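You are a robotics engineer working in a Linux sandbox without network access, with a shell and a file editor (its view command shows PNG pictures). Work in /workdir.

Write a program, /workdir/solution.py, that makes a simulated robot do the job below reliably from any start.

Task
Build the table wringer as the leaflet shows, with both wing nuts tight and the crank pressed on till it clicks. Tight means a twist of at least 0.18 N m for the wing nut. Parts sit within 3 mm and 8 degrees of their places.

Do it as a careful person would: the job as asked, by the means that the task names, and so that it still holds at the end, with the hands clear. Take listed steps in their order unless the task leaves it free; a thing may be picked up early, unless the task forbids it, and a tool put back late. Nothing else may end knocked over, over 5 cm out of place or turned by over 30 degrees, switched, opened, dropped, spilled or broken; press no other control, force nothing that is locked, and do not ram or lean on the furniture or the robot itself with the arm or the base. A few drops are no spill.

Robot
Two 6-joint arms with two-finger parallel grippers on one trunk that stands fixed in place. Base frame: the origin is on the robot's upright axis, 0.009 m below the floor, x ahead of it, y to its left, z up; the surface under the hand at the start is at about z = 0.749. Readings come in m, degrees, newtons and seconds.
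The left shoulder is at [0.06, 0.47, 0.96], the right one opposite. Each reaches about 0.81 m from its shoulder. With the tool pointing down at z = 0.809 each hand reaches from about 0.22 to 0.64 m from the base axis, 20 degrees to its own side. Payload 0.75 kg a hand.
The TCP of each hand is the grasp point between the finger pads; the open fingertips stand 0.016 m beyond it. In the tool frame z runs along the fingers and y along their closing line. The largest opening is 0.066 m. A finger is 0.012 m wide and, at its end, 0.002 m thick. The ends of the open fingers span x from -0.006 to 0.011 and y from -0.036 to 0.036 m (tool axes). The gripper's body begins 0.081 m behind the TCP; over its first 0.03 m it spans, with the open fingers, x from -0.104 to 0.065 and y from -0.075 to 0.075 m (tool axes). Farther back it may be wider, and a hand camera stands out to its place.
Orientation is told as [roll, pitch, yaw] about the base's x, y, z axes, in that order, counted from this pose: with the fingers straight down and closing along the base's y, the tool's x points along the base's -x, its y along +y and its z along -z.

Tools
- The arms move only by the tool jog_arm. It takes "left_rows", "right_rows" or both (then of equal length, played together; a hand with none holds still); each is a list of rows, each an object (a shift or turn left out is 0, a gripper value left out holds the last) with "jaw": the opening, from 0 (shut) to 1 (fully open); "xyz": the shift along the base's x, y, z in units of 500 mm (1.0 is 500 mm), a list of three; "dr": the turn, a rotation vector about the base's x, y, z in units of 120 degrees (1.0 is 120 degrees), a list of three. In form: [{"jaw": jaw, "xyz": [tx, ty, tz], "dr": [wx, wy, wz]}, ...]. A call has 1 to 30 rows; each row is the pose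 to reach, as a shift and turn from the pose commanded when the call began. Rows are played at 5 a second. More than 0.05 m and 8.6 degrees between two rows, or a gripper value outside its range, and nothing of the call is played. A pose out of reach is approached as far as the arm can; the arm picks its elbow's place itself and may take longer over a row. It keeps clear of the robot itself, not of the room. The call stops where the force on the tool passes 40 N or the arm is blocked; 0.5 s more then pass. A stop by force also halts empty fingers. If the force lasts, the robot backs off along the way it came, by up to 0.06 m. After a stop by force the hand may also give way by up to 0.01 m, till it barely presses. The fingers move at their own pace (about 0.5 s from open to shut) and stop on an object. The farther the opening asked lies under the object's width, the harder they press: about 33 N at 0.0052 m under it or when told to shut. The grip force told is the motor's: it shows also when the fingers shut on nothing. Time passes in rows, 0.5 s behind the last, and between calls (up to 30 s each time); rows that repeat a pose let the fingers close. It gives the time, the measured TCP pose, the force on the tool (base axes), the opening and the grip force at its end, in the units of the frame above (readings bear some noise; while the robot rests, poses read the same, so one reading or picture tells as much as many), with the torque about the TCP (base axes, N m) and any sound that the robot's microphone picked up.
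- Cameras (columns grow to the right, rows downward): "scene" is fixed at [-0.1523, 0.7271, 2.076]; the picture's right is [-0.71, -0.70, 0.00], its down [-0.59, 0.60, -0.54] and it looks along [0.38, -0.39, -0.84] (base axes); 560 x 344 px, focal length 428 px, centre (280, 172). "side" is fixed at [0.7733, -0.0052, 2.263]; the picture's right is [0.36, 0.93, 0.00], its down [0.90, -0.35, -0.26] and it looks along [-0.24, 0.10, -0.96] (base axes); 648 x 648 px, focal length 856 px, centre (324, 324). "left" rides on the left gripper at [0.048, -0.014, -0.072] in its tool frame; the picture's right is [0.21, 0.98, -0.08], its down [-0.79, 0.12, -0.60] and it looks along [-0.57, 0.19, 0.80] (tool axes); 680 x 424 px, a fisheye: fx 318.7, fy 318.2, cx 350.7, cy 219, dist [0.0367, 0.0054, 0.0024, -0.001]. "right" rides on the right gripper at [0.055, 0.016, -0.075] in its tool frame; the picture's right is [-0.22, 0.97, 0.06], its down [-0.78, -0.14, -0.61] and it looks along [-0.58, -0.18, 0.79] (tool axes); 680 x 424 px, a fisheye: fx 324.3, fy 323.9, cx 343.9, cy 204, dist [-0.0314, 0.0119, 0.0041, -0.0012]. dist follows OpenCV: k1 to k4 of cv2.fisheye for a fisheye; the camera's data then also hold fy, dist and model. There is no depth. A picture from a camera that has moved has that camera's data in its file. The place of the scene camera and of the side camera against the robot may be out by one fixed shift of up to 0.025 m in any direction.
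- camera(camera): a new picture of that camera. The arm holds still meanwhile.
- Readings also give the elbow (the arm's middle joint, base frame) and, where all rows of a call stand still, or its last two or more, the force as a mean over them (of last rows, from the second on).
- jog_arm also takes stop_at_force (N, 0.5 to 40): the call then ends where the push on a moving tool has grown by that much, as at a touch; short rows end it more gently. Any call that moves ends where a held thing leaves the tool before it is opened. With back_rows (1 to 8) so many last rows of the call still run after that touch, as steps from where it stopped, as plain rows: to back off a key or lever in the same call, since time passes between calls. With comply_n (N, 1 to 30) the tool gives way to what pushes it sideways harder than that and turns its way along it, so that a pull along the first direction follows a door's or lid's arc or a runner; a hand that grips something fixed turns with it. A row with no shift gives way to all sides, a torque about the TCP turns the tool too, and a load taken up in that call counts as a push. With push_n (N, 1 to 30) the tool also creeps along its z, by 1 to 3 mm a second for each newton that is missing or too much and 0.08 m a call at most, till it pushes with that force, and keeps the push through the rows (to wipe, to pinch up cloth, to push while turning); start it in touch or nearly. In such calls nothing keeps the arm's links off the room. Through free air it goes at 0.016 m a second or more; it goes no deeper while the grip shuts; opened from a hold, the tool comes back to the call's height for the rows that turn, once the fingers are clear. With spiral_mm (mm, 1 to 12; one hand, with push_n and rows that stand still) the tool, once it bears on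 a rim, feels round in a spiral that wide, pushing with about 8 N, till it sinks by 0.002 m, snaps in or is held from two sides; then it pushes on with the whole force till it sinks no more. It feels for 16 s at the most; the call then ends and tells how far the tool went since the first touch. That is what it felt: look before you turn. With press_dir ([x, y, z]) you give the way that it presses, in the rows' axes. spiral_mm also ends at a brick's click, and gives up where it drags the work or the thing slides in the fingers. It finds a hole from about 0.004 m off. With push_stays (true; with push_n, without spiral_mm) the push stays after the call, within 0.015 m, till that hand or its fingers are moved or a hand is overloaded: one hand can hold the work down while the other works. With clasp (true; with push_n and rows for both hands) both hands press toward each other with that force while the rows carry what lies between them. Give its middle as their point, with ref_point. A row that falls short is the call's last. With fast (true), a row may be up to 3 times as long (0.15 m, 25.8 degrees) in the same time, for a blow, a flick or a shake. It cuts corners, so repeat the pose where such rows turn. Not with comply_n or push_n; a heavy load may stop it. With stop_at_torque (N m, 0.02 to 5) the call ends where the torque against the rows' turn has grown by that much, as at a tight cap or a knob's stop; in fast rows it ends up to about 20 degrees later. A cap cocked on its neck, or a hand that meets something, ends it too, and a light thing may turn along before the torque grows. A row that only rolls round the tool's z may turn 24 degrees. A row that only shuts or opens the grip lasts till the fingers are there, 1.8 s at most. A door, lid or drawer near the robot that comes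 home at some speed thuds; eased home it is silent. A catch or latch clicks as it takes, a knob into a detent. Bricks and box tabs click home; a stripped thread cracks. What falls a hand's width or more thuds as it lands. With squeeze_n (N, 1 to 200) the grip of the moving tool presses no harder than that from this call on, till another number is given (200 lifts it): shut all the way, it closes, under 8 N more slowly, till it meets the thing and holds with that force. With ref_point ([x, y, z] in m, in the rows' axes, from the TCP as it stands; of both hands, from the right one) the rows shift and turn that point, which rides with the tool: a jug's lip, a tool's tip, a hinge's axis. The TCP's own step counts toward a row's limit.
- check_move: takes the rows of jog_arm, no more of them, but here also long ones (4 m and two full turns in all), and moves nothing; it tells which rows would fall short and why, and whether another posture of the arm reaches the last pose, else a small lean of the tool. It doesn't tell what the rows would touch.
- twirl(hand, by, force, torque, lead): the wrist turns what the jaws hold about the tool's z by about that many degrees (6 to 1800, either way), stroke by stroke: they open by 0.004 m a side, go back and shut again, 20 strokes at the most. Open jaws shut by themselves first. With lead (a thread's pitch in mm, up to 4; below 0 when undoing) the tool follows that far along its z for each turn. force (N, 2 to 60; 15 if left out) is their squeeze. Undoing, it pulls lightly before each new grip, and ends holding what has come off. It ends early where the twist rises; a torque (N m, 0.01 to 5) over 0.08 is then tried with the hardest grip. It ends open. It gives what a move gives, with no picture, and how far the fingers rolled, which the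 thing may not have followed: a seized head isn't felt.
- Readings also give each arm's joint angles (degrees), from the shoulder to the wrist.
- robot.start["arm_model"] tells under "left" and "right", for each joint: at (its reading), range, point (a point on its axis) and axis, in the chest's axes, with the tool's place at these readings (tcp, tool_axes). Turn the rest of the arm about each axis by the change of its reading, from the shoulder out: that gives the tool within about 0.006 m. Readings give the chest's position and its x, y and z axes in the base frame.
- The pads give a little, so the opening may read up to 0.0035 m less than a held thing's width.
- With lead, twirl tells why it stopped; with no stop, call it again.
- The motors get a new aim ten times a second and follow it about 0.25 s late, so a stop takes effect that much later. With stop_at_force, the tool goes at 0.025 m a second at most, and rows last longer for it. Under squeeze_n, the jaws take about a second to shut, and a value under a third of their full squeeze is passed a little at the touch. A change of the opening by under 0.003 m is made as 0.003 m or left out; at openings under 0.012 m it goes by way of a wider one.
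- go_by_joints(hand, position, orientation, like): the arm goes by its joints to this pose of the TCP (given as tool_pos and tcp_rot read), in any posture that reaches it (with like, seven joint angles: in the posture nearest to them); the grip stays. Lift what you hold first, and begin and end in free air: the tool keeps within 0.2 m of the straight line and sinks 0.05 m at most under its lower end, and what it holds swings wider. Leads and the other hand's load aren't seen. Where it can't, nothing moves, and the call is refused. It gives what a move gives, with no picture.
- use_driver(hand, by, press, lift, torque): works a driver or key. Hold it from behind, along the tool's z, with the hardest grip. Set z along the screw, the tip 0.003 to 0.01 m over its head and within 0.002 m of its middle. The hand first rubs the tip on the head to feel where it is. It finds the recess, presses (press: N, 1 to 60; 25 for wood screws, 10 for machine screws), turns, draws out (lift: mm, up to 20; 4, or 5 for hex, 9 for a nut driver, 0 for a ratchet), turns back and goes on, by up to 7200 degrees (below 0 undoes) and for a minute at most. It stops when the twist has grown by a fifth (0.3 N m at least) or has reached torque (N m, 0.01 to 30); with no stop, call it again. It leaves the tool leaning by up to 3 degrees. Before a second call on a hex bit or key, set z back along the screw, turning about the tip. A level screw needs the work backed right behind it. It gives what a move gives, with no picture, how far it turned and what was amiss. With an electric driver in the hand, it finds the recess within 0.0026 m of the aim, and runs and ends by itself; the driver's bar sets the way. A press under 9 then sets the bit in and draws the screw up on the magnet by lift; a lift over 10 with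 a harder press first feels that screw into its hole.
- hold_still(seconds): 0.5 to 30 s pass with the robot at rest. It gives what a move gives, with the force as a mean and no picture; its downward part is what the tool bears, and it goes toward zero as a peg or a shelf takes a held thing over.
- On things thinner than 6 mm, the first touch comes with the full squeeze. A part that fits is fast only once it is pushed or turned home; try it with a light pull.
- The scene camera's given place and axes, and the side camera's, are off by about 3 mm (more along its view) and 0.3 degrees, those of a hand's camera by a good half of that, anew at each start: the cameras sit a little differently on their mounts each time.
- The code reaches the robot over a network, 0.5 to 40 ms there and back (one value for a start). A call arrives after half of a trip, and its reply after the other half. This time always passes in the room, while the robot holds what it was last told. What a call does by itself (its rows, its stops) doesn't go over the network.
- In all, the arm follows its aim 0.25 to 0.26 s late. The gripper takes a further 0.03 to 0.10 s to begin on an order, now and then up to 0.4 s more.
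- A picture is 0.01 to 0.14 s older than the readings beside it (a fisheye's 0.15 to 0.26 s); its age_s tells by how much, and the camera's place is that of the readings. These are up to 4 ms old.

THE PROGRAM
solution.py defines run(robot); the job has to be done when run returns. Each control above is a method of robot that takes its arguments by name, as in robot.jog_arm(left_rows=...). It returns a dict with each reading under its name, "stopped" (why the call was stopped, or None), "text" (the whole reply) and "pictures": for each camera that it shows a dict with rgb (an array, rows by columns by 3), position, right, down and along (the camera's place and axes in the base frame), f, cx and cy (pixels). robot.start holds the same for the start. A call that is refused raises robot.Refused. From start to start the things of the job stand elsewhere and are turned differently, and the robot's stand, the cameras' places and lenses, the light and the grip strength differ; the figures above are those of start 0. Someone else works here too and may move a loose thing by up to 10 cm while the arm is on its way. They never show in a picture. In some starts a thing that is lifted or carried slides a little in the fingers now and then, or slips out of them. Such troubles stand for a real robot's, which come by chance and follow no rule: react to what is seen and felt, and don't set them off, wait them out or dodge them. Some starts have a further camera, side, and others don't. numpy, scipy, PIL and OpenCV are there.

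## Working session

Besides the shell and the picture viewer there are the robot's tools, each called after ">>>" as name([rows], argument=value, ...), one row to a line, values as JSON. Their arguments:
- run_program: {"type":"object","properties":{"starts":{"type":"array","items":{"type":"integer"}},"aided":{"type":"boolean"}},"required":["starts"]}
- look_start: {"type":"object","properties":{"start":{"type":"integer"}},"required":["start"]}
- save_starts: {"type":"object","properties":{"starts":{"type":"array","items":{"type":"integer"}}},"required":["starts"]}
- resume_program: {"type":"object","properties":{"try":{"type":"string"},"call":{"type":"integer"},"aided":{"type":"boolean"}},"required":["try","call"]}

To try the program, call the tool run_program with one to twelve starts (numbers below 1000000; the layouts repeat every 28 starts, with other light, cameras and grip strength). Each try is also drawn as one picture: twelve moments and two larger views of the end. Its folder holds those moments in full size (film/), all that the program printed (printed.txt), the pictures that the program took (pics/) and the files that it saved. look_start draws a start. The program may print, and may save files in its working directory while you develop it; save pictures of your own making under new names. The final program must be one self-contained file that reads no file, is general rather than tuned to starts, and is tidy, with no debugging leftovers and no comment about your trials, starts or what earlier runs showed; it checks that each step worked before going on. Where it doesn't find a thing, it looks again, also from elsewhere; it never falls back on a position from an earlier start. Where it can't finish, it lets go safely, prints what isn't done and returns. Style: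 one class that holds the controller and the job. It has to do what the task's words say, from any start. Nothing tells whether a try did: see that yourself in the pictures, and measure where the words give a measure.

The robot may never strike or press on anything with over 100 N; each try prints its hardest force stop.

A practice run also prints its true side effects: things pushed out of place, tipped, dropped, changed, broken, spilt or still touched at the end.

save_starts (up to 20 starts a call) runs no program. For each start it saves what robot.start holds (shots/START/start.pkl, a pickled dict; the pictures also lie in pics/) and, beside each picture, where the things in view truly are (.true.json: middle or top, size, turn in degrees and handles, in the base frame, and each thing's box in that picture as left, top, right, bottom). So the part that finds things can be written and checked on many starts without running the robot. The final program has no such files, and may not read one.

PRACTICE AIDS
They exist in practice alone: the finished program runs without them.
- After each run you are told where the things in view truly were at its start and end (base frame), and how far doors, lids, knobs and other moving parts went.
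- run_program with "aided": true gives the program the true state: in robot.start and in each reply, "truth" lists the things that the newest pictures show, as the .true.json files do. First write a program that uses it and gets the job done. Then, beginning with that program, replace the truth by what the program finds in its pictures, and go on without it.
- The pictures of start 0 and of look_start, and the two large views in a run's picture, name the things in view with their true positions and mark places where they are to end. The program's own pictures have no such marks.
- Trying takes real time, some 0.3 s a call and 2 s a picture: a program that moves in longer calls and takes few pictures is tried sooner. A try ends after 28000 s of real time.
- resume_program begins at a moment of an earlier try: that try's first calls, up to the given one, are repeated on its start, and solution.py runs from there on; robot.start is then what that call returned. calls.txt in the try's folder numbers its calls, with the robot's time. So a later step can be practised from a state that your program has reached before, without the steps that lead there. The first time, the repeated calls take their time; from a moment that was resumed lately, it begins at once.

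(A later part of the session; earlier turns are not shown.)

```bash
cd /workdir && cat src/j_handle.py src/i_plan.py src/c_parts.py
```

```text
    # ------------------------------------------------------------ handling

    def set_jaws(self, arm, opening, squeeze=200):
        rows = [{"jaw": float(np.clip(opening / OPEN, 0, 1))}] * (2 if squeeze == 200 else 5)
        self.note(self.robot.jog_arm(**{arm.name + "_rows": rows}, squeeze_n=squeeze))

    def withdraw(self, arm, back=0.0, up=0.0):
        """Draws the tool back along itself and up, as far as the arm reaches."""
        goal = raised(arm, solve(arm, arm.tool @ shift(z=-back)), up or 1e-6)
        self.follow(arm, paced(arm.name, np.linspace(arm.aim, goal, 9), 0.02))

    def grasp(self, leg, thing):
        arm, grip, planned = leg.arm, leg.twin @ leg.grip.pose, thing.pose
        wide = min(leg.grip.opening + 0.02, OPEN) if thing.kind.small else OPEN
        self.travel(arm, thing.pose @ grip @ shift(z=-0.07), wide)
        self.see_lying(self.look(arm), thing, True)
        if norm(gap(thing.pose @ grip, planned @ grip) / [0.02, 0.02, 0.02, 0.3, 0.3, 0.3]) > 1:
            raise Setback("it has moved")
        self.line(arm, thing.pose @ grip @ shift(z=-0.032), pace=0.02, opening=leg.grip.opening)
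        self.see_lying(self.look(arm), thing, False)
        self.settle(arm, thing.pose @ grip @ shift(z=-0.032), 3, 1)
        if self.line(arm, thing.pose @ grip, pace=0.015, free=False):
            raise Setback("the fingers ran into something")
        self.settle(arm, thing.pose @ grip, 1.3, 2, free=False)
        self.trace("grasp", None, thing, gap(arm.tool, thing.pose @ grip))
        self.set_jaws(arm, 0, 14 if thing.kind.name == "buffer" else 200)
        arm.load, arm.grip = thing, leg.grip
        aside = (inv(arm.tool) @ thing.pose @ grip)[:3, 3] * [1, 0, 1]
        arm.hold = shift(*aside) @ inv(leg.grip.pose)

    def check_load(self, arm):
        """Makes sure that the part is still held, and gives the view that shows how."""
        self.trace("width", None, arm.load, [arm.width - arm.grip.width, 0, 0, 0, 0, 0])
        if not -0.008 < arm.width - arm.grip.width < 0.005:
            raise Setback("it is not held as it should be")
        view = self.look(arm)
        self.see_load(arm, view)
        return view

    def release(self, arm):
        self.set_jaws(arm, max(arm.grip.opening, arm.width + 0.008))
        arm.load = None
        self.withdraw(arm, back=0.04)

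    def put_down(self, arm, pose, settled, checked=True):
        self.travel(arm, shift(z=0.025) @ pose @ inv(arm.hold))
        if checked:
            self.check_load(arm)
        self.settle(arm, shift(z=0.012) @ pose @ inv(arm.hold), 2, 1)
        self.line(arm, shift(z=-0.001) @ pose @ inv(arm.hold), pace=0.008, free=False)
        self.trace("down", None, arm.load, gap(arm.tool @ arm.hold, pose))
        arm.load.pose, arm.load.grudges = settled, 0
        self.release(arm)

    def set_aside(self, arm):
        """Puts the load down at a handy place, however it is held."""
        thing = arm.load
        stops, ground = self.stops_for(thing, 4), self.ground(thing)
        poses = stops.poses[:, None] @ thing.kind.twins
        places = poses[..., :2, 3]
        costs = (effort(arm, shift(z=0.003) @ poses @ inv(arm.hold), arm.width + 0.01, ground) + stops.costs[:, None]
                 + 5 * norm(places - arm.tool[:2, 3]) + 30 * np.maximum(norm(places - SHOULDER[arm.name][:2]) - 0.48, 0)
                 + 4 * (1 - poses[..., 2, :3] @ (arm.tool @ arm.hold)[2, :3]))
        if np.isinf(costs.min(initial=np.inf)):
            raise Setback("there is no room to put it down")
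        i, j = np.unravel_index(costs.argmin(), costs.shape)
        self.put_down(arm, poses[i, j], stops.poses[stops.settles[i]], False)

    def recover(self):
        """Frees the working hand after a setback: a part that is still held is put down."""
        for _ in range(3):
            arm = self.busy
            try:
                if arm and arm.load and arm.width < 1.2 * MM:
                    arm.load.pose = arm.tool @ arm.hold
                    self.lose(arm.load)
                    arm.load = None
                if arm and arm.load:
                    self.set_aside(arm)
                elif arm:
                    self.set_jaws(arm, arm.width + 0.008)
                    self.withdraw(arm, back=0.04)
                return
            except (Setback, self.robot.Refused):
                self.note(self.robot.hold_still(seconds=1))

    def line_up(self, arm, place):
        """Brings the load to a place given in the frame's axes; gives the frame's pose as seen."""
        kind = arm.load.kind
        weights = (0.35, 1.5, 1.5) if kind.name == "crank" else (1, 1, 0.35)
        for last in (False, False, True):
            base = self.see_frame(self.check_load(arm))
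            error = misfit(kind.name, inv(base) @ arm.tool @ arm.hold, place)
            self.trace("lineup", None, arm.load, error)
            if last or norm(error * [*weights, 0.04, 0.04, kind.form.radius + 0.02]) < 2.5 * MM:
                return base
            self.settle(arm, base @ place @ inv(arm.hold), 0.7 if kind.name == "crank" else 1.5, 2)

    def lower(self, arm, base, seat, *heights, pace=0.006):
        """Lowers the load to some heights over its seat; tells by how much it fell short."""
        self.line(arm, *(base @ shift(z=z) @ seat @ inv(arm.hold) for z in heights), pace=pace, free=False)
        error = gap(inv(base) @ arm.tool @ arm.hold, shift(z=heights[-1]) @ seat)
        self.trace("lower %.0f" % (heights[-1] * 1e3), None, arm.load, error)
        return error[2]

    def insert(self, arm, seat):
        """Lowers the load into the frame, trying a little to each side if it lands on top."""
        thing = arm.load
        lined_up, entry, let_go = np.array(STAGES[thing.kind.name]) * self.scale * MM
        self.travel(arm, self.frame.pose @ shift(z=lined_up + 0.012) @ seat @ inv(arm.hold))
        for aside in SIDESTEPS:
            aim = shift(*aside) @ seat
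            base = self.line_up(arm, shift(z=lined_up) @ aim)
            if (self.lower(arm, base, aim, entry + 0.003, max(entry - 0.009, let_go)) < 0.005
                    and self.lower(arm, base, seat, let_go - 0.001, pace=0.012) < 0.006):
                if thing.kind.name == "pan":
                    self.line(arm, *base @ shift(*RUB.T) @ seat @ inv(arm.hold), pace=0.006, free=False)
                thing.pose = self.frame.pose @ seat
                return self.release(arm)
            self.line(arm, base @ shift(z=lined_up) @ seat @ inv(arm.hold), pace=0.015)
        raise Setback("it does not go in")

    def seat_error(self, thing):
        """How far a part is seen to lie from its seat, in the frame's axes."""
        kind, views, errors = thing.kind, [], []
        seat, lies = seat_of(kind.name, thing.end, self.scale), inv(self.frame.pose) @ thing.pose
        ends = 0 if kind.small or kind.name == "crank" else 0.1
        for end in 2 * SIDES:
            spot = apply(thing.pose, [end * ends, 0, kind.form.centre[2]])
            views.append(self.inspect(spot, 0.14 if kind.small else 0.17, [thing], views, ["left"]))
            base = self.see_frame(views[-1])
            prior = expect(kind.form, base @ lies, (2.5, 1.5, 2.5, 1.5, 1.5, 1.5), base)
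            found = track(views[-1], prior, self.bodies(thing), 600)
            self.trace("seated", views[-1], thing, found)
            if found.score > 0.2 and found.count > 30:
                lies = inv(base) @ nearest_twin(kind, found.pose, base @ seat)
                errors.append(misfit(kind.name, lies, seat))
                self.trace("SEAT", None, thing, errors[-1])
                if len(errors) > 1 or not ends and sits(errors[0]):
                    thing.pose = self.frame.pose @ lies
                    return np.mean(errors, 0)
        self.lose(thing)
        raise Setback("it is not seen at its seat")

    def slide_roller(self, roller, by):
        """Lifts a roller a little and moves it along its axis."""
        seats, efforts = self.seatings(roller, self.frame.pose)
        a, g, t = np.unravel_index(efforts.argmin(), efforts.shape)
        leg = Record(arm=self.arms[HANDS[a]], grip=roller.kind.grips[g], twin=roller.kind.twins[t])
        self.grasp(leg, roller)
        arm, start = leg.arm, leg.arm.tool
        along = shift(*self.frame.pose[:3, 0] * by)
        self.line(arm, shift(z=0.008) @ start, shift(z=0.008) @ along @ start, pace=0.006)
        self.settle(arm, shift(z=0.004) @ along @ start, 1, 3)
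        self.line(arm, shift(z=-0.002) @ along @ start, pace=0.006, free=False)
        roller.pose = along @ roller.pose
        self.release(arm)

    def advance(self, thing):
        """Carries a part over one leg of its way; tells whether that brought it to its seat."""
        if thing.pose is None:
            self.search_again(thing)
        leg = self.next_leg(thing)
        self.trace("leg", None, thing, leg)
        arm = leg.arm
        thing.grudges = thing.grudges + np.array([[[1.5 * (arm is other and leg.grip is grip)] for grip in thing.kind.grips]
                                                  for other in self.arms.values()])
        self.grasp(leg, thing)
        if not leg.lifts:
            self.line(arm, leg.stop @ inv(arm.hold), pace=0.012, free=False)
            thing.pose = level(arm.tool @ arm.hold, self.table)
            return self.release(arm)
        self.withdraw(arm, up=0.045)
        if leg.grip.width is None:
            return self.set_aside(arm)
        self.check_load(arm)
        if leg.stop is not None:
            return self.put_down(arm, leg.stop, leg.settled)
        seats, efforts = self.seatings(thing, self.frame.pose)
        fit_in = {"wing nut": self.start_nut, "crank": self.slip_crank_on}.get(thing.kind.name, self.insert)
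        fit_in(arm, seats[efforts[leg.choice].argmin()])
        return True

    def pull_frame(self, pull):
        """Takes the frame by a post and slides it along, leading the soft joints by the load."""
        arm, frame = self.arms["left"], self.frame
        grips = rz(90 - 90 * pull.end) @ np.array([grip.pose for grip in frame.kind.grips])
        opening, poses = frame.kind.grips[0].opening, np.array([frame.pose, *pull.poses[3::3]])
        costs = (effort(arm, poses[:, None] @ grips, opening, self.ground(frame), 0).max(0)
                 + np.minimum(effort(arm, frame.pose @ grips, OPEN, self.ground(), 0.06), 20))
        grip = grips[costs.argmin()]
        self.travel(arm, frame.pose @ grip @ shift(z=-0.1), opening + 0.01)
        seen = self.see_frame(self.look(arm), 5, 2)
        self.line(arm, seen @ grip @ shift(z=-0.08), pace=0.02)
        if self.line(arm, seen @ grip, pace=0.025):
            raise Setback("the fingers ran into something")
        self.settle(arm, seen @ grip, 2, 1)
        self.set_jaws(arm, 0)
        grip = inv(level(seen, self.table)) @ arm.tool
        post = (grip @ TIP)[:3, 3]
        start, goal = apply(seen, post)[:2], apply(pull.poses[-1], post)[:2]
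        way, frame.pose = unit(goal - start), level(seen, self.table)
        force, stops = np.append(7 * way, 11), 0
        for _ in range(12 + int(norm(goal - start) / 0.01)):
            left = (goal - apply(frame.pose, post)[:2]) @ way
            if left < 0.005 or stops > 3:
                break
            target = goal - way * max(left - 0.025, 0)
            tool = towed(frame.pose, post, target[None], self.scale, 1)[0, 0] @ grip
            levers = levers_of(arm.name, solve(arm, tool))
            stops += bool(self.push(arm, tool, force))
            frame.pose = level(arm.tool @ inv(grip), self.table)
            frame.pose[:2, 3] += (arm.tool @ TIP)[:2, 3] - apply(frame.pose, post)[:2]
            lag = np.append(target - apply(frame.pose, post)[:2], 0)
            more = 0.7 * np.linalg.solve(levers.T / STIFFNESS @ levers, lag)[:2]
            self.trace("pull %.0f F%s read%s w%.0f" % (left * 1e3, force, self.reply["left_ft_force"], arm.width * 1e3), None, frame, gap(arm.tool, tool))
            force[:2] += more * min(1, 6 / norm(more))
            force[:2] *= min(1, 30 / norm(force[:2]))
        self.follow(arm, np.linspace(arm.aim, solve(arm, frame.pose @ grip), 5)[1:], free=False)
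        self.set_jaws(arm, opening + 0.015)
        self.withdraw(arm, back=0.1)
        frame.pose = level(self.see_frame(self.look(arm), 8, 3), self.table)

    def study_frame(self):
        """Looks at the frame from all round, to calibrate the left arm where it will work."""
        views, anchor = [], self.frame.pose.copy()
        for end in 3 * SIDES:
            spot = apply(anchor, np.array([end * CHEEK, 0, 130]) * self.scale * MM)
            views.append(self.inspect(spot, 0.2, [self.frame], views[-2::-2], ["left"]))
            self.sightings += self.sight(views[-1], self.see_frame(views[-1], 5, 2), anchor)
        self.recalibrate()
        return True

    # ------------------------------------------------------------ planning

    def ground(self, *without, extra=()):
        return relief([*self.bodies(*without), *extra], self.table)

    def seatings(self, thing, frame_pose):
        """The poses in which a part may sit, and the efforts by arm, grip and pose."""
        name = thing.kind.name
        lined_up, _, let_go = np.array(STAGES[name]) * self.scale * MM
        seats = seat_of(name, thing.end, self.scale) @ turns_at_seat(name)
        ground = self.ground(thing, self.frame, extra=[(self.frame.kind.form, frame_pose)])
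        efforts = grip_efforts(self.arms.values(), thing.kind, frame_pose @ short_of(name, seats, let_go),
                               ground, 0.01 + (name != "crank") * (lined_up - let_go))
        efforts[:, [not grip.seats for grip in thing.kind.grips]] = np.inf
        return (seats[:, None] @ thing.kind.twins).reshape(-1, 4, 4), efforts.reshape(*efforts.shape[:2], -1)

    def next_leg(self, thing):
        """Plans a part's way to its seat, or out of the way of the frame if that is to move."""
        arms, ground, clearing = list(self.arms.values()), self.ground(thing), len(self.swept) > 0
        goal = self.swept[-1] if clearing else self.frame.pose
        final = self.seatings(thing, goal)[1].min(-1)
        if np.isinf(final.min()) and not clearing:
            raise Setback("no hand can reach its seat")
        tipped = thing.pose[2, :3] @ thing.kind.lies[0][2, :3] < 0.7
        try:
            return relay(arms, thing, self.stops_for(thing, 4 if tipped else 1),
                         np.minimum(final, 20) if clearing else final, ground,
                         self.ground(thing, extra=[(self.frame.kind.form, goal)]), clearing)
        except Setback:
            if thing.kind.name == "bar":
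                return bar_slide(arms, thing, ground, self.plot)
            if thing.kind.small or thing.kind.name == "crank":
                return odd_pinch(arms, thing, ground)
            raise

    def stops_for(self, thing, lies):
        ahead = self.ground(thing, extra=[(self.frame.kind.form, pose) for pose in self.swept[::-2]])
        return free_stops(thing.kind, ahead, self.plot, lies)

    def next_pulls(self):
        loose = [thing for thing in self.things if thing.kind.name in STAGES]
        rollers = [thing for thing in loose if "roller" in thing.kind.name]
        fixed = self.ground(self.frame, *(thing for thing in loose if "roller" not in thing.kind.name))
        return plan_tow(self.arms["left"], self.frame, self.kinds, self.scale, fixed,
                        self.ground(self.frame), self.plot, np.array([middle(t) for t in rollers]))

    def in_the_way(self):
        """The loose parts that the frame would meet or shut in, in the order to move them."""
        outer = self.frame.kind.form.corners[:8]
        rims, found = apply_each(np.array([self.frame.pose, *self.swept]), outer), []
        for thing in self.things:
            if thing.pose is None or thing.kind.name not in STAGES or "roller" in thing.kind.name:
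                continue
            points = apply(thing.pose, sketch(thing.kind.form))
            gaps = [berth(points, rim).min() for rim in rims]
            if min(gaps) < min(0.015, gaps[0] - 0.003) or gaps[-1] < min(0.03, gaps[0] - 0.003):
                found.append(thing)
            elif gaps[-1] < min(0.07, gaps[0]) or not thing.kind.small:
                later = self.ground(thing, self.frame, extra=[(self.frame.kind.form, self.swept[-1])])
                if grip_efforts(self.arms.values(), thing.kind, thing.pose, later).min() > 7:
                    found.append(thing)
        return sorted(found, key=lambda thing: (not thing.kind.small, -thing.kind.form.radius))

# ---------------------------------------------------------------- the kit, in millimetres

PAINTS = ["none", "table", "green", "steel", "wood", "brass", "red", "cream", "grey", "white",
          "black"]
SIDES = (1, -1)
CHEEK, STUD = 135.0, 21.5   # the slotted cheeks along the frame's x, their studs along its y
POST_TOP, STUD_TOP, SLOT_FLOOR = 179.7, 206.0, 60.0


def frame_solids():
    solids = [box(-155, 155, -68, 68, 0, 7, "green")]
    for end in SIDES:
        x0, x1 = end * CHEEK - 10, end * CHEEK + 10
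        solids += [box(end * 101.5, end * 104.5, -49.5, 49.5, 7, 13, "green"),
                   box(-101.5, 101.5, end * 46.5, end * 49.5, 7, 13, "green"),
                   prism([(-62, 7), (62, 7), (31, 40), (-31, 40)], 0, x0, x1, "green"),
                   box(x0, x1, -6.75, 6.75, 40, SLOT_FLOOR, "green"),
                   lathe((end * CHEEK, STUD, 0), 2,
                         [(POST_TOP, 3), (STUD_TOP - 1, 3), (STUD_TOP, 2)], "steel")]
        for s in SIDES:
            post = [(s * 6.75, 40), (s * 31, 40), (s * 31, 156), (s * 13, 156), (s * 6.75, 148)]
            solids += [prism(post, 0, x0, x1, "green"),
                       box(x0, x1, s * 13, s * 31, 156, POST_TOP, "green")]
    return solids


def pan_solids():
    def ring(x, y, c):
        half = [(x, y - c), (x - c, y), (c - x, y), (-x, y - c)]
        return half + [(-a, -b) for a, b in half]
    outer, inner = ring(100, 45, 3.5), ring(97.5, 42.5, 2.5)
    walls = [prism([outer[i - 1], outer[i], inner[i], inner[i - 1]], 2, 0, 18, "white")
             for i in range(8)]
    return [prism(inner, 2, 0, 2, "white"), *walls]


def bearing_solids():
    ears = [box(a * 11, a * 15.5, b * 6, b * 17, 0, 20, "wood") for a in SIDES for b in SIDES]
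    return [box(-15.5, 15.5, -6, 6, 0, 15.5, "wood"), *ears]


def roller_solids(paint, reach):
    return [lathe((0, 0, 0), 0, [(-110, 20), (110, 20)], paint),
            lathe((0, 0, 0), 0, [(-156, 5), (-110, 5)], "steel"),
            lathe((0, 0, 0), 0, [(110, 5), (reach, 5)], "steel")]


def block_solids():
    flanges = [box(s * 11, s * 15.5, -17, 17, 0, 34.5, "brass") for s in SIDES]
    return [box(-11, 11, -6, 6, 0, 34.5, "brass"), *flanges,
            lathe((0, 0, 0), 2, [(34.5, 3), (46, 3)], "brass")]


def buffer_solids():
    return [lathe((0, 0, 0), 2, [(0, 10.5), (19, 10.5)], "red", [(0, 4.25), (19, 4.25)])]


def bar_solids(z=0):
    solids = [box(-115, 115, -16, 16, z, z + 14, "green")]
    for end in SIDES:
        solids += [box(end * 115, end * 155, -31, 31, z, z + 14, "green"),
                   lathe((end * CHEEK, STUD, z), 2, [(13, 4.25), (14.05, 4.25)], "black")]
    return solids


def nut_solids():
    wing = np.array([(6.2, 3), (11.5, 4.7), (18, 15), (17.3, 20), (13.3, 21), (6.2, 11.7)])
    return [lathe((0, 0, 0), 2, [(0, 7.2), (12, 6.5)], "steel", [(0, 3.2), (12, 3.2)]),
            *(prism(wing * (s, 1), 0, -1.5, 1.5, "steel") for s in SIDES)]


def crank_solids():
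    return [lathe((0, 0, 0), 2, [(0, 13), (28, 13)], "green"), box(0, 64, -8, 8, 23, 28, "green"),
            lathe((56, 0, 0), 2, [(28, 8), (48, 10.5), (68, 11), (88, 8)], "red")]


def rest_solids():
    solids = [box(-130, 130, -4.2, 4.2, 0, 3, "wood")]
    for end in SIDES:
        solids.append(box(end * 130, end * 141, -58, 58, 0, 20, "wood"))
        solids += [box(end * 130, end * 141, y - 2.5, y + 2.5, 20, 28, "wood")
                   for y in (-47.5, -25, 25, 47.5)]
    return solids


def leaflet_solids():
    return [prism([(-98, 0), (98, 0), (59, 272)], 0, -215, 215, "white")]


def finger_solids(opening, knuckles=False):
    """The two fingers in the tool's frame; they toe in, so they hold with their tips."""
    def section(side, z, x0, x1, y0, y1):
        return [(x, side * (opening / 2 + y), z)
                for x, y in ((x0, y0), (x1, y0), (x1, y1), (x0, y1))]
    solids = [loft(section(s, 16, -2.6, 7.6, 0, 2), section(s, -30, -18.8, 16.8, 4.5, 22), "black")
              for s in SIDES]
    if knuckles:
        for s in SIDES:
            middle = section(s, -44, -25, 26, 3, 31)
            solids += [loft(section(s, -30, -19, 17, 4, 22), middle, "black"),
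                       loft(middle, section(s, -80, -37, 30, 3, 38), "black")]
    return solids


TIP = shift(2.5 * MM, 0, 12 * MM)   # where the fingertips hold, in the tool's frame
DOWN = np.diag([-1.0, 1.0, -1.0, 1.0])
LEANS = (0, 15, -15, 30, -30, 42, -42)


def pinches(point, across, width, leans=LEANS, seating=45, cost=0.0, room=7):
    """Grips at a point, closing along the y of across, from either side and at several leans.

    Those that lean by no more than seating also serve to put the part into the wringer.
    """
    return [Record(point=np.array(point, float), width=width, room=room, seats=abs(lean) <= seating,
                   turn=across @ ry(lean) @ rz(side) @ DOWN, cost=cost)
            for lean in leans for side in (0, 180)]


def sized(grips, scale):
    """Grips as tool poses in the part's axes, in metres."""
    return [Record(pose=shift(*grip.point * scale * MM) @ grip.turn @ inv(TIP), seats=grip.seats,
                   width=grip.width * scale * MM, cost=grip.cost,
                   opening=(grip.width * scale + 2 * grip.room) * MM) for grip in grips]


def grips_for(name):
    about = (*LEANS, 52, -52, 90, -90, 132, -132)
    if name == "frame":
        return [grip for s in SIDES for grip in pinches((CHEEK, s * 19, 128), rz(90), 20, room=9)]
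    if name == "pan":
        return [*(grip for x in (-16, 0, 16)
                  for grip in pinches((x, 43.8, 12), SAME, 2.5, seating=15, cost=abs(x) / 50)),
                *pinches((98.8, 0, 9), rz(90), 2.5, seating=-1, cost=4)]
    if "roller" in name:
        return [grip for x in (-9, 0, 9)
                for grip in pinches((x, 0, -6), SAME, 40, LEANS[:5], 15, abs(x) / 20)]
    if name == "bar":
        return [grip for x in (-25, 0, 25) for slant in (0, 13, -13)
                for grip in pinches((x, 0, 9 if slant else 7.5), rx(slant), 32, room=6,
                                    seating=20 - abs(x), cost=(abs(x) + abs(slant)) / 6)]
    if name == "bearing":
        return [*pinches((0, 0, 10), rz(90), 31, about, 15),
                *pinches((13, 0, 10), SAME, 34, about, -1, 1.5)]
    if name == "brass block":
        return [*pinches((0, 0, 22), rz(90), 31, about, 30),
                *pinches((13, 0, 20), SAME, 34, about, -1, 2)]
    if name == "buffer":
        return pinches((0, 0, 10), SAME, 21, about[:11], 15)
    if name == "wing nut":
        return pinches((0, 0, 15), SAME, 36, (*LEANS, 52, -52, 65, -65, 80, -80, 95, -95, 115, -115,
                                              135, -135), 0, room=6)
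    if name == "crank":
        hub = [(10, 0, (0, -20)), (8, 0, (15,)), (9, 15, (0, 20)), (7.5, 15, (27,)), (7, 15, (34,))]
        handle = [(62, roll, (0, 20, 35)) for roll in (0, 20, -20)]
        grips = [grip for s in SIDES
                 for x, width, cost, places in ((0, 26, 0, hub), (56, 21.7, 3, handle))
                 for z, roll, leans in places
                 for grip in pinches((x, 0, z), rz(-s * roll) @ rx(s * 90) @ rz(s * 90), width,
                                     leans, cost=cost, room=6)]
        for grip in grips:   # it goes on by its hub, with the hand leaning away from the wringer
            grip.seats = grip.point[0] == 0 and grip.turn[2, 2] < -0.4
        return grips
    return []


def twins_of(name, period, scale):
    """The turns after which a thing looks and works the same."""
    twins = [rz(yaw) for yaw in range(0, 360, period)]
    if "roller" in name:
        twins = [twin @ rx(roll) for roll in (0, 14, -14, 28, -28) for twin in twins]
    if name == "buffer":
        twins += [shift(z=19 * MM * scale) @ rx(180) @ twin for twin in twins[::6]]
    return np.array(twins)


def make_kinds(scale):
    """The kinds of things at the kit's scale.

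    A kind looks the same after a turn by its period about its z; it lies on the table in one of
    its lies, usually the first, with some wobble in height, roll and pitch. Its marks are the
    solids that tell its two ends apart.
    """
    def kind(name, solids, count, period, turns=(SAME,), wobble=(1.5, 0.4, 0.4), raised=0, marks=()):
        small = max(norm(item.corners).max() for item in solids) < 60
        form, lies = shape(solids, scale, 1.5 if small else 4), []
        for turn in turns:
            corners = apply(turn, form.corners)
            middle = (corners.min(0) + corners.max(0)) / 2 * (not raised)
            lies.append(shift(*-middle[:2], raised * scale * MM - corners[:, 2].min()) @ turn)
        return name, Record(name=name, form=form, count=count, period=period, lies=lies,
                            wobble=wobble, small=small, grips=sized(grips_for(name), scale),
                            twins=twins_of(name, period, scale),
                            marks=shape(marks, scale, 1.5) if marks else None)

    frame, bar = frame_solids(), bar_solids()
    return dict([
        kind("frame", frame, 1, 360, marks=[item for item in frame if item.paint == "steel"]),
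        kind("leaflet", leaflet_solids(), 1, 360, wobble=(2, 2, 0.5)),
        kind("bar", bar, 1, 360, marks=[item for item in bar if item.paint == "black"]),
        kind("grey roller", roller_solids("grey", 156), 1, 180, wobble=(3, 0.01, 1), raised=5),
        kind("pan", pan_solids(), 1, 180),
        kind("cream roller", roller_solids("cream", 180), 1, 360, wobble=(3, 0.01, 1), raised=5,
             marks=[lathe((0, 0, 0), 0, [(160, 5), (180, 5)], "steel")]),
        kind("rest", rest_solids(), 1, 180),
        kind("crank", crank_solids(), 1, 360, (rx(92), rx(-92)), (1.5, 2, 2)),
        kind("buffer", buffer_solids(), 2, 30, (SAME, ry(90))),
        kind("brass block", block_solids(), 2, 180, (SAME, rx(90), ry(90))),
        kind("bearing", bearing_solids(), 2, 180, (SAME, rx(90), ry(90), rx(180))),
        kind("wing nut", nut_solids(), 2, 180, (ry(95), SAME), (1.5, 8, 3)),
    ])
```

```bash
cd /workdir && cat src/h_look.py src/d_arm.py
```

```text
    # ------------------------------------------------------------ looking

    def snap(self, arm):
        """Takes a picture once the arm is at rest; the camera's place tells where it has got to."""
        time.sleep(0.25)
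        picture = self.robot.camera(camera=arm.name)["pictures"][arm.name]
        lens, camera = camera_of(picture)
        arm.joints = postures(arm.name, camera @ inv(arm.mount))
        arm.tool = biased(arm.name, arm.bias, arm.joints)
        return Record(hand=arm.name, lens=lens, joints=arm.joints, rgb=picture["rgb"], width=arm.width)

    def develop(self, view):
        arm = self.arms[view.hand]
        view.mount, view.blurred = arm.lens_shift @ arm.mount, {}
        view.pose = biased(arm.name, arm.bias, view.joints) @ view.mount
        view.light = blur((view.rgb / np.float32(255)) ** 2.2, 0.7)
        view.odds = paint_odds(view.rgb, arm.tint)
        view.clear = clear_field(view.lens, view.rgb.shape[:2], view.mount, view.width)
        return view

    def look(self, arm):
        return self.develop(self.snap(arm))

    def tune_camera(self, arm, views):
        """Learns a camera's colour cast, and its true place from the open fingers in its view."""
        arm.tint = table_tint([view.rgb for view in views])
        for view in views[:4]:
            self.develop(view)
            view.pose, view.clear = view.mount, np.ones_like(view.clear)
        prior = expect(shape(finger_solids(views[0].width / MM), 1.0), SAME, (2, 2, 2, 0.1, 0.1, 0.1))
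        arm.lens_shift = shift(*-fit(views[:4], prior, (), hunt(views[0], prior)).pose[:3, 3])

    def survey(self):
        """Views of the whole table from high up."""
        views = []
        for arm in self.arms.values():
            taken = []
            for outlook in OUTLOOKS:
                self.go_aloft(arm, outlook)
                taken.append(self.snap(arm))
            self.go_aloft(arm, PARKED)
            if arm.tint is None:
                self.tune_camera(arm, taken)
            views += map(self.develop, taken)
        return views

    def inspect(self, spot, distance=0.2, ignoring=(), away_from=(), hands=HANDS):
        """A view of a spot from about a distance, from elsewhere than the given views."""
        ground, blocking, options = self.ground(), self.bodies(*ignoring), []
        way, slope, roll, far = np.reshape(np.meshgrid(
            np.arange(0, 360, 30), (12, 32, 52), np.arange(0, 360, 45), (1, 1.35, 1.8)), (4, -1))
        cameras = shift(*spot) @ rz(way) @ ry(slope) @ shift(z=distance * far) @ DOWN @ rz(roll)
        eyes = cameras[:, :3, 3]
        hidden = sum(cast_all([(form, shift(*-spot - aside) @ pose) for form, pose in blocking],
                              unit(eyes - spot))[0] < 1 for aside in SPOT_CORNERS)
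        again = sum(np.exp(-8 * norm(unit(eyes - spot) - unit(view.pose[:3, 3] - spot)) ** 2)
                    for view in away_from)
        for arm in (self.arms[hand] for hand in hands):
            tools = cameras @ rx(-12) @ inv(arm.mount)
            clear = headroom(ground, apply_each(tools, finger_points(OPEN)))[:, 3] > 0.015
            cost = (effort(arm, tools, OPEN, ground, 0) + 4 * far + 2 * hidden + 6 * again + np.abs(slope - 25) / 20
                    + np.where(clear, norm(solve(arm, tools) - arm.joints) / 60, np.inf))
            options.append((cost.min() + 2 * (arm is not self.busy), arm, tools[cost.argmin()]))
        cost, arm, tool = min(options, key=lambda option: option[0])
        if np.isinf(cost):
            raise Setback("no camera can get to see it")
        self.travel(arm, tool, OPEN)
        return self.look(arm)

    def sight(self, view, pose, anchor, reaches=(6, 3, 2)):
        prior = expect(self.frame.kind.form, pose, (25, 25, 25, 4, 4, 4), view.pose, view.pose[:3, 3])
        found = fit([view], prior, reaches=reaches)
        if found.score > 0.33 and found.count > 120:
            seen = inv(view.pose) @ found.pose
            seen[:3, 3] /= self.scale
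            play = np.diag(np.repeat([MM, np.radians(0.2)], 3) ** 2)
            weights = np.linalg.inv(np.linalg.cholesky(np.linalg.inv(found.firmness) + play))
            return [Record(hand=view.hand, joints=view.joints, mount=view.mount, seen=seen,
                           weights=weights, anchor=anchor, pose=found.pose,
                           worth=found.score ** 3 * found.count)]
        return []

    def recalibrate(self, views=()):
        start = [*self.arms["left"].bias, *self.arms["right"].bias, self.table / MM, self.scale * 100]
        x, self.frame.pose, self.residuals = adjust(self.sightings, start)
        self.arms["left"].bias, self.arms["right"].bias = x[:22].reshape(2, 11)
        self.table, self.scale = x[22] * MM, x[23] / 100
        for view in views:
            view.pose = biased(view.hand, self.arms[view.hand].bias, view.joints) @ view.mount

    def find_frame(self, views):
        self.frame = Record(kind=make_kinds(1.0)["frame"])
        spots = grid(0.015, self.table).reshape(-1, 3)
        rough = []
        for view in views:
            guess = sweep([view], self.frame.kind.form, np.eye(4), spots, range(0, 180, 10), 1)[0]
            if guess.score > 0.4:
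                rough += self.sight(view, guess.pose, None, (25, 15, 10, 6, 3, 2))
        anchor = level(max(rough, key=lambda item: item.worth).pose, self.table)
        for item in rough:
            item.anchor = anchor
            if item.pose[:3, 0] @ anchor[:3, 0] < 0:
                item.seen, item.pose = item.seen @ rz(180), item.pose @ rz(180)
        self.sightings = [item for item in rough if norm(gap(item.pose, anchor) * [3, 3, 3, 1, 1, 1]) < 0.35]
        for _ in range(2):
            self.recalibrate(views)
            self.frame.kind = make_kinds(self.scale)["frame"]
            self.sightings = []
            for view in views:
                prior = expect(self.frame.kind.form, self.frame.pose, (4, 4, 4, 1.2, 1.2, 0.8), view.pose, view.pose[:3, 3])
                self.sightings += self.sight(view, stepped(prior, hunt(view, prior)), self.frame.pose)
        self.recalibrate(views)

    def bodies(self, *without):
        return [(thing.kind.form, thing.pose) for thing in self.things
                if thing.pose is not None and not any(thing is other for other in without)]

    def named(self, name):
        return [thing for thing in self.things if thing.kind.name == name]

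    def search_large(self, views, thing, lies=1):
        """The likeliest find of a large thing in the views."""
        kind = self.kinds[thing.kind.name]
        spots = grid(np.clip(kind.form.radius / 12, 0.005, 0.015), self.table)
        spots, yaws, sizes = spots[within(spots, self.plot, 0)], np.arange(0, kind.period, 5), [kind]
        for other in self.things:
            shared = {other.kind.name, kind.name} <= {"rest", "grey roller", "cream roller"}
            if other is not thing and other.pose is not None and not shared:
                spots = spots[berth(spots, corners_of(other)) > 0.012]
        rollers = [middle(other) for other in self.things
                   if "roller" in other.kind.name and other.pose is not None]
        if kind.name == "rest" and rollers:
            spots, yaws = spots[norm(spots - np.mean(rollers, 0)) < 0.07], np.arange(60, 121, 2)
        if kind.name == "cream roller" and rollers and thing.last_seen is None:
            spots = spots[norm(spots - rollers[0]) < 0.22]
        if kind.name == "leaflet":
            spots, yaws = spots[spots[:, 0] > self.plot[0, 3]], np.arange(-110, -69, 5)
            sizes = [make_kinds(scale)["leaflet"] for scale in (0.92, 0.98, 1.04)]
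        finds = [found for size in sizes for lie in size.lies[:lies]
                 for found in find_large(views, size, lie, spots, yaws, self.bodies(thing))]
        return sorted(finds, key=lambda found: -found.score)

    def search_small(self, views, lies=1):
        """Looks closely at the busiest spots in the views until no small part is missing."""
        small = [thing for thing in self.things if thing.kind.small and not thing.seated]
        kinds, close = [kind for kind in self.kinds.values() if kind.small], []
        spots = busy_spots(views, grid(0.005, self.table), self.plot, self.bodies())
        spots = list(spots[:4 + 2 * sum(thing.pose is None for thing in small)])
        while spots and any(thing.pose is None for thing in small):
            spot = spots.pop(0)
            if any(berth(spot, corners_of(t)) < 0.006 for t in small if t.pose is not None):
                continue
            showing = [view for view in close if norm(view.pose[:3, 3] - spot) < 0.27
                       and unhidden(view, spot + 2.5 * SPOT_CORNERS, self.bodies(*small))[1].all()]
            view = showing[-1] if showing else self.inspect(spot)
            close.append(view)
            for found in identify(view, kinds, lies, spot, self.bodies())[:1]:
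                same = [thing for thing in small if thing.kind is found.kind]
                away = [0 if t.pose is None else norm(middle(t) - middle(found)) for t in same]
                if found.score > 0.12 and min(away, default=1) < 0.13:
                    same[np.argmin(away)].pose = found.pose
                    same[np.argmin(away)].score = found.score

    def tell_ends(self, thing, views):
        """Settles which way round a long thing lies, looking at its ends if need be."""
        kind, others = thing.kind, self.bodies(thing)
        views = best_views(views, kind.form, thing.pose, others, 6)
        shown = sum((marks_shown(view, kind, thing.pose, others) for view in views), np.zeros((2, 2)))
        for end in (*SIDES, *SIDES, None):
            lead = np.subtract(*shown[0] / (shown[1] + 5))
            if end is None or shown[1].min() > 20 and abs(lead) > 0.2:
                break
            views.append(self.inspect(apply(thing.pose, [end * 0.14, 0, kind.marks.centre[2]]),
                                      ignoring=[thing], away_from=views[-2:]))
            shown += marks_shown(views[-1], kind, thing.pose, others)
        thing.pose = thing.pose @ rz(180 * (lead < 0))

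    def map_table(self):
        """Finds the frame, calibrates the arms on it, and finds the table and all else on it."""
        views = self.survey()
        self.find_frame(views)
        self.kinds = make_kinds(self.scale)
        self.capped_frame = shape(frame_solids() + bar_solids(POST_TOP), self.scale, 4)
        self.things = [self.frame] + [Record(kind=kind, pose=None, end=1, seated=False, grudges=0, last_seen=None)
                                      for kind in list(self.kinds.values())[1:] for _ in range(kind.count)]
        self.plot = find_table(views, self.frame.pose[:3, 3], self.table)
        for arm in self.arms.values():
            arm.tint = tint_within([view for view in views if view.hand == arm.name], self.plot)
        views = [self.develop(view) for view in views]
        for thing in self.things[1:]:
            for found in [] if thing.kind.small else self.search_large(views, thing)[:1]:
                if found.score > 0.65 or thing.kind.name not in STAGES:
                    thing.kind, thing.pose, thing.score = found.kind, found.pose, found.score
                else:
                    self.confirm_large(views, thing)
        for drum in find_clutter(views, grid(0.01, self.table), self.plot, self.bodies()):
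            if all(berth(middle(drum), apply(pose, form.corners)) > 0.04 for form, pose in self.bodies()):
                self.things.append(drum)
        self.search_small(views)
        for thing in self.things:
            if thing.pose is not None and thing.kind.marks:
                self.tell_ends(thing, views)

    def confirm_large(self, views, thing):
        """Looks more closely at the places where the views may show a large thing."""
        for guess in self.search_large(views, thing, 2)[:4]:
            view = self.inspect(middle(guess), 0.2 + thing.kind.form.radius / 2)
            for found in self.search_large([view], thing, 2)[:1]:
                if found.score > 0.6:
                    thing.pose, thing.score = found.pose, found.score
                    return [view]
        return []

    def search_again(self, thing):
        """Looks for a lost part round its last place, and then all over the table."""
        views = []
        for wide in (False, False, True) if thing.last_seen is not None else (True,):
            views = self.survey() if wide else [self.inspect(thing.last_seen, 0.32, away_from=views)]
            if thing.kind.small:
                self.search_small(views, 4)
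            else:
                views += self.confirm_large(views, thing)
            if thing.pose is not None:
                if thing.kind.marks:
                    self.tell_ends(thing, views)
                return
        raise Setback("it is nowhere to be seen")

    def lose(self, thing):
        thing.last_seen, thing.pose = np.append(middle(thing)[:2], self.table), None
        thing.grudges = 0

    def see_lying(self, view, thing, afresh):
        """Updates where a part lies from a view close over it."""
        kind, others = thing.kind, self.bodies(thing)
        slack = ((4, 7) if kind.small else (7, 3)) if afresh else (2, 2)
        finds = [track(view, lying(kind, thing.pose, *slack), others, 600)]
        if afresh and kind.small:
            spot = np.append(middle(thing)[:2], self.table)
            for guess in identify(view, [kind], 4 if finds[0].score < 0.25 else 1, spot, others)[:1]:
                if norm(gap(nearest_twin(kind, guess.pose, finds[0].pose), finds[0].pose)) > 0.004:
                    finds.append(fit([view], lying(kind, guess.pose, 2, 4), others))
        found = max(finds, key=lambda found: found.score)
        self.trace("lying", view, thing, found)
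        if found.score < 0.15 or found.weakest < 0.08:
            self.lose(thing)
            raise Setback("it is not where it was")
        thing.pose = nearest_twin(kind, found.pose, thing.pose)

    def see_frame(self, view, millimetres=3, degrees=1):
        """Where the frame is for the arm that took a view, with that arm's small errors."""
        bar = [thing for thing in self.named("bar") if thing.seated]
        form = self.capped_frame if bar else self.frame.kind.form
        prior = expect(form, self.frame.pose, (millimetres, millimetres, 2, 0.5, 0.5, degrees))
        found = track(view, prior, self.bodies(self.frame, *bar), 300 if millimetres < 4 else 1500)
        self.trace("frame", view, self.frame, found)
        if found.score < 0.15:
            raise Setback("the frame is not where it was")
        return found.pose

    def see_load(self, arm, view):
        """Updates how a part sits in the fingers, where it may have slid."""
        thing, tips = arm.load, arm.tool @ TIP
        slack = np.array([2.5, 0.5, 2.5, 4 if thing.kind.name in ("pan", "crank") else 1.2,
                          6 if thing.kind.small else 3, 1.5])
        finds = [track(view, expect(thing.kind.form, arm.tool @ shift(x) @ arm.hold, slack * more, tips, tips[:3, 3]),
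                       self.bodies(thing), 800)
                 for x, more in ((0, 1), *((x, (1.3, 1, 2, 1, 1.5, 1)) for x in (-0.009, 0, 0.009)))]
        found = max(finds, key=lambda found: (found.score + found.weakest) * (1 + 0.25 * (found is finds[0])))
        self.trace("load", view, thing, found)
        if found.score < 0.13:
            raise Setback("it has slipped in the fingers")
        thing.pose, arm.hold = found.pose, inv(arm.tool) @ found.pose

# ---------------------------------------------------------------- the arms

HANDS = ("left", "right")
SHOULDER = {"left": np.array([0.06, 0.47, 0.96]), "right": np.array([0.06, -0.47, 0.96])}
OUTWARD = {"left": 1, "right": -1}
UPPER_ARM, FOREARM, HAND, ELBOW_BEND = 0.3059, 0.3, 0.1997, 11.23
JOINT_LOW = np.array([-100.0, -95, 24, -120, 14, -168])
JOINT_HIGH = np.array([100.0, 66, 165, 120, 121, 168])
OPEN = 66 * MM
PLAY = np.array([0.13, 0.65, 0.45, 0.22, 0.18, 0.12])   # degrees that friction holds a joint back
STIFFNESS = np.array([70, 330, 260, 77, 130, 8.0])      # N m for a radian


def forward(hand, joints):
    """Pose of the tool for six joint angles."""
    waist, shoulder, elbow, twist, pitch, roll = np.moveaxis(joints, -1, 0)
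    return (shift(*SHOULDER[hand]) @ rz(waist) @ ry(shoulder + ELBOW_BEND) @ shift(z=UPPER_ARM)
            @ ry(elbow - ELBOW_BEND) @ shift(z=FOREARM) @ rz(twist) @ ry(pitch) @ rz(roll)
            @ shift(z=HAND))


def postures(hand, poses):
    """Joint angles that reach the poses; the elbow is straight where they are too far."""
    wrist = poses[..., :3, 3] - HAND * poses[..., :3, 2] - SHOULDER[hand]
    bend = np.arccos(np.clip((norm(wrist) ** 2 - UPPER_ARM ** 2 - FOREARM ** 2)
                             / (2 * UPPER_ARM * FOREARM), -1, 1))
    waist = np.arctan2(wrist[..., 1], wrist[..., 0])
    lean = (np.arctan2(norm(wrist[..., :2]), wrist[..., 2])
            - np.arctan2(FOREARM * np.sin(bend), UPPER_ARM + FOREARM * np.cos(bend)))
    cw, sw, cf, sf = np.cos(waist), np.sin(waist), np.cos(lean + bend), np.sin(lean + bend)
    forearm = np.stack([cw * cf, sw * cf, -sf, -sw, cw, 0 * cw, cw * sf, sw * sf, cf], -1)
    m = forearm.reshape(*waist.shape, 3, 3) @ poses[..., :3, :3]
    joints = [waist, lean, bend, np.arctan2(m[..., 1, 2], m[..., 0, 2]),
              np.arccos(np.clip(m[..., 2, 2], -1, 1)), np.arctan2(m[..., 2, 1], -m[..., 2, 0])]
    return np.degrees(np.stack(joints, -1)) + [0, -ELBOW_BEND, ELBOW_BEND, 0, 0, 0]


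def levers_of(hand, joints):
    """How far the fingertips move for a radian of each joint."""
    tips = (forward(hand, joints + np.vstack([np.zeros(6), np.eye(6) / 100])) @ TIP)[:, :3, 3]
    return (tips[1:] - tips[0]) / np.radians(0.01)


def leeway(joints):
    """Degrees left to the nearest joint limit."""
    return np.minimum(joints - JOINT_LOW, JOINT_HIGH - joints).min(-1)


def paced(hand, path, pace):
    """Postures along a path of postures, about pace apart, that start and end gently."""
    poses = forward(hand, path)
    steps = np.maximum(norm(np.diff(poses[:, :3, 3], axis=0)),
                       0.25 * norm(np.diff(poses[:, :3, :3], axis=0)).max(1))
    way = np.concatenate([[0], np.cumsum(steps + 1e-9)])
    count = int(np.ceil(way[-1] / pace + min(1.5, 2 * way[-1] / pace)))
    ramp = np.minimum(1, 0.3 + 0.4 * np.arange(count))
    marks = np.cumsum(np.minimum(ramp, ramp[::-1] ** 1.6))
    return np.column_stack([np.interp(marks / marks[-1] * way[-1], way, q) for q in path.T])


def read_tool(reply, hand):
    roll, pitch, yaw = reply[hand + "_tcp_rot"]
    return shift(*reply[hand + "_tool_pos"]) @ rz(yaw) @ ry(pitch) @ rx(roll) @ DOWN


def polar(hand, azimuth, radius, height, tilt=0.0, roll=0.0):
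    """A tool pose given round the hand's shoulder; tilt leans the fingers outward."""
    return (shift(*SHOULDER[hand][:2]) @ rz(azimuth) @ shift(radius, 0, height) @ ry(-tilt)
            @ rz(roll) @ DOWN)


# An arm's bias: six joint offsets and two tilts of its base in degrees, the base's shift in mm.
BIAS_SPREAD = np.array([1.5, 1.2, 1.2, 3, 2.5, 3, 0.6, 0.6, 4, 4, 3])


def stand(hand, bias):
    return (shift(*(SHOULDER[hand] + bias[8:] * MM)) @ rx(bias[6]) @ ry(bias[7])
            @ shift(*-SHOULDER[hand]))


def biased(hand, bias, joints):
    """Where the tool truly is when the joints read as given."""
    return stand(hand, bias) @ forward(hand, joints + bias[:6])


def solve(arm, poses):
    """What the joints read when the tool truly is at the poses."""
    return postures(arm.name, inv(stand(arm.name, arm.bias)) @ poses) - arm.bias[:6]


def adjust(sightings, start):
    """Both arms' biases, the table's height and the kit's scale that best explain the sightings.

    Each sighting is the pose, in a hand's camera, of a thing that stood still at its anchor.
    """
    anchors = list({id(item.anchor): item.anchor for item in sightings}.values())

    def errors(x):
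        places = {id(anchor): shift(a * MM, b * MM, x[22] * MM - anchor[2, 3]) @ anchor @ rz(c)
                  for anchor, (a, b, c) in zip(anchors, x[24:].reshape(-1, 3))}
        out = []
        for item in sightings:
            bias = x[:22].reshape(2, 11)[HANDS.index(item.hand)]
            seen = item.seen.copy()
            seen[:3, 3] *= x[23] / 100
            camera = biased(item.hand, bias, item.joints) @ item.mount
            out.append(item.weights @ gap(inv(camera) @ places[id(item.anchor)] @ inv(seen),
                                          np.eye(4)))
        return np.array(out), places[id(anchors[-1])]

    x = np.concatenate([start, np.zeros(3 * len(anchors))])
    usual = np.concatenate([np.zeros(22), [740, 100], np.zeros(3 * len(anchors))])
    firmness = np.concatenate([BIAS_SPREAD, BIAS_SPREAD, [10, 6], [100] * 3 * len(anchors)]) ** -2.0
    for width in (1000, 30, 12, 6, 4, 4, 4):
        error = errors(x)[0]
        slopes = np.array([(errors(x + 1e-3 * e)[0] - error).ravel() / 1e-3 for e in np.eye(len(x))])
        pull = slopes * np.repeat(1 / (1 + (norm(error) / width) ** 2), 6)
        x = x - np.linalg.solve(pull @ slopes.T + np.diag(firmness),
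                                pull @ error.ravel() + firmness * (x - usual))
    return x[:24], errors(x)[1], norm(errors(x)[0])
```

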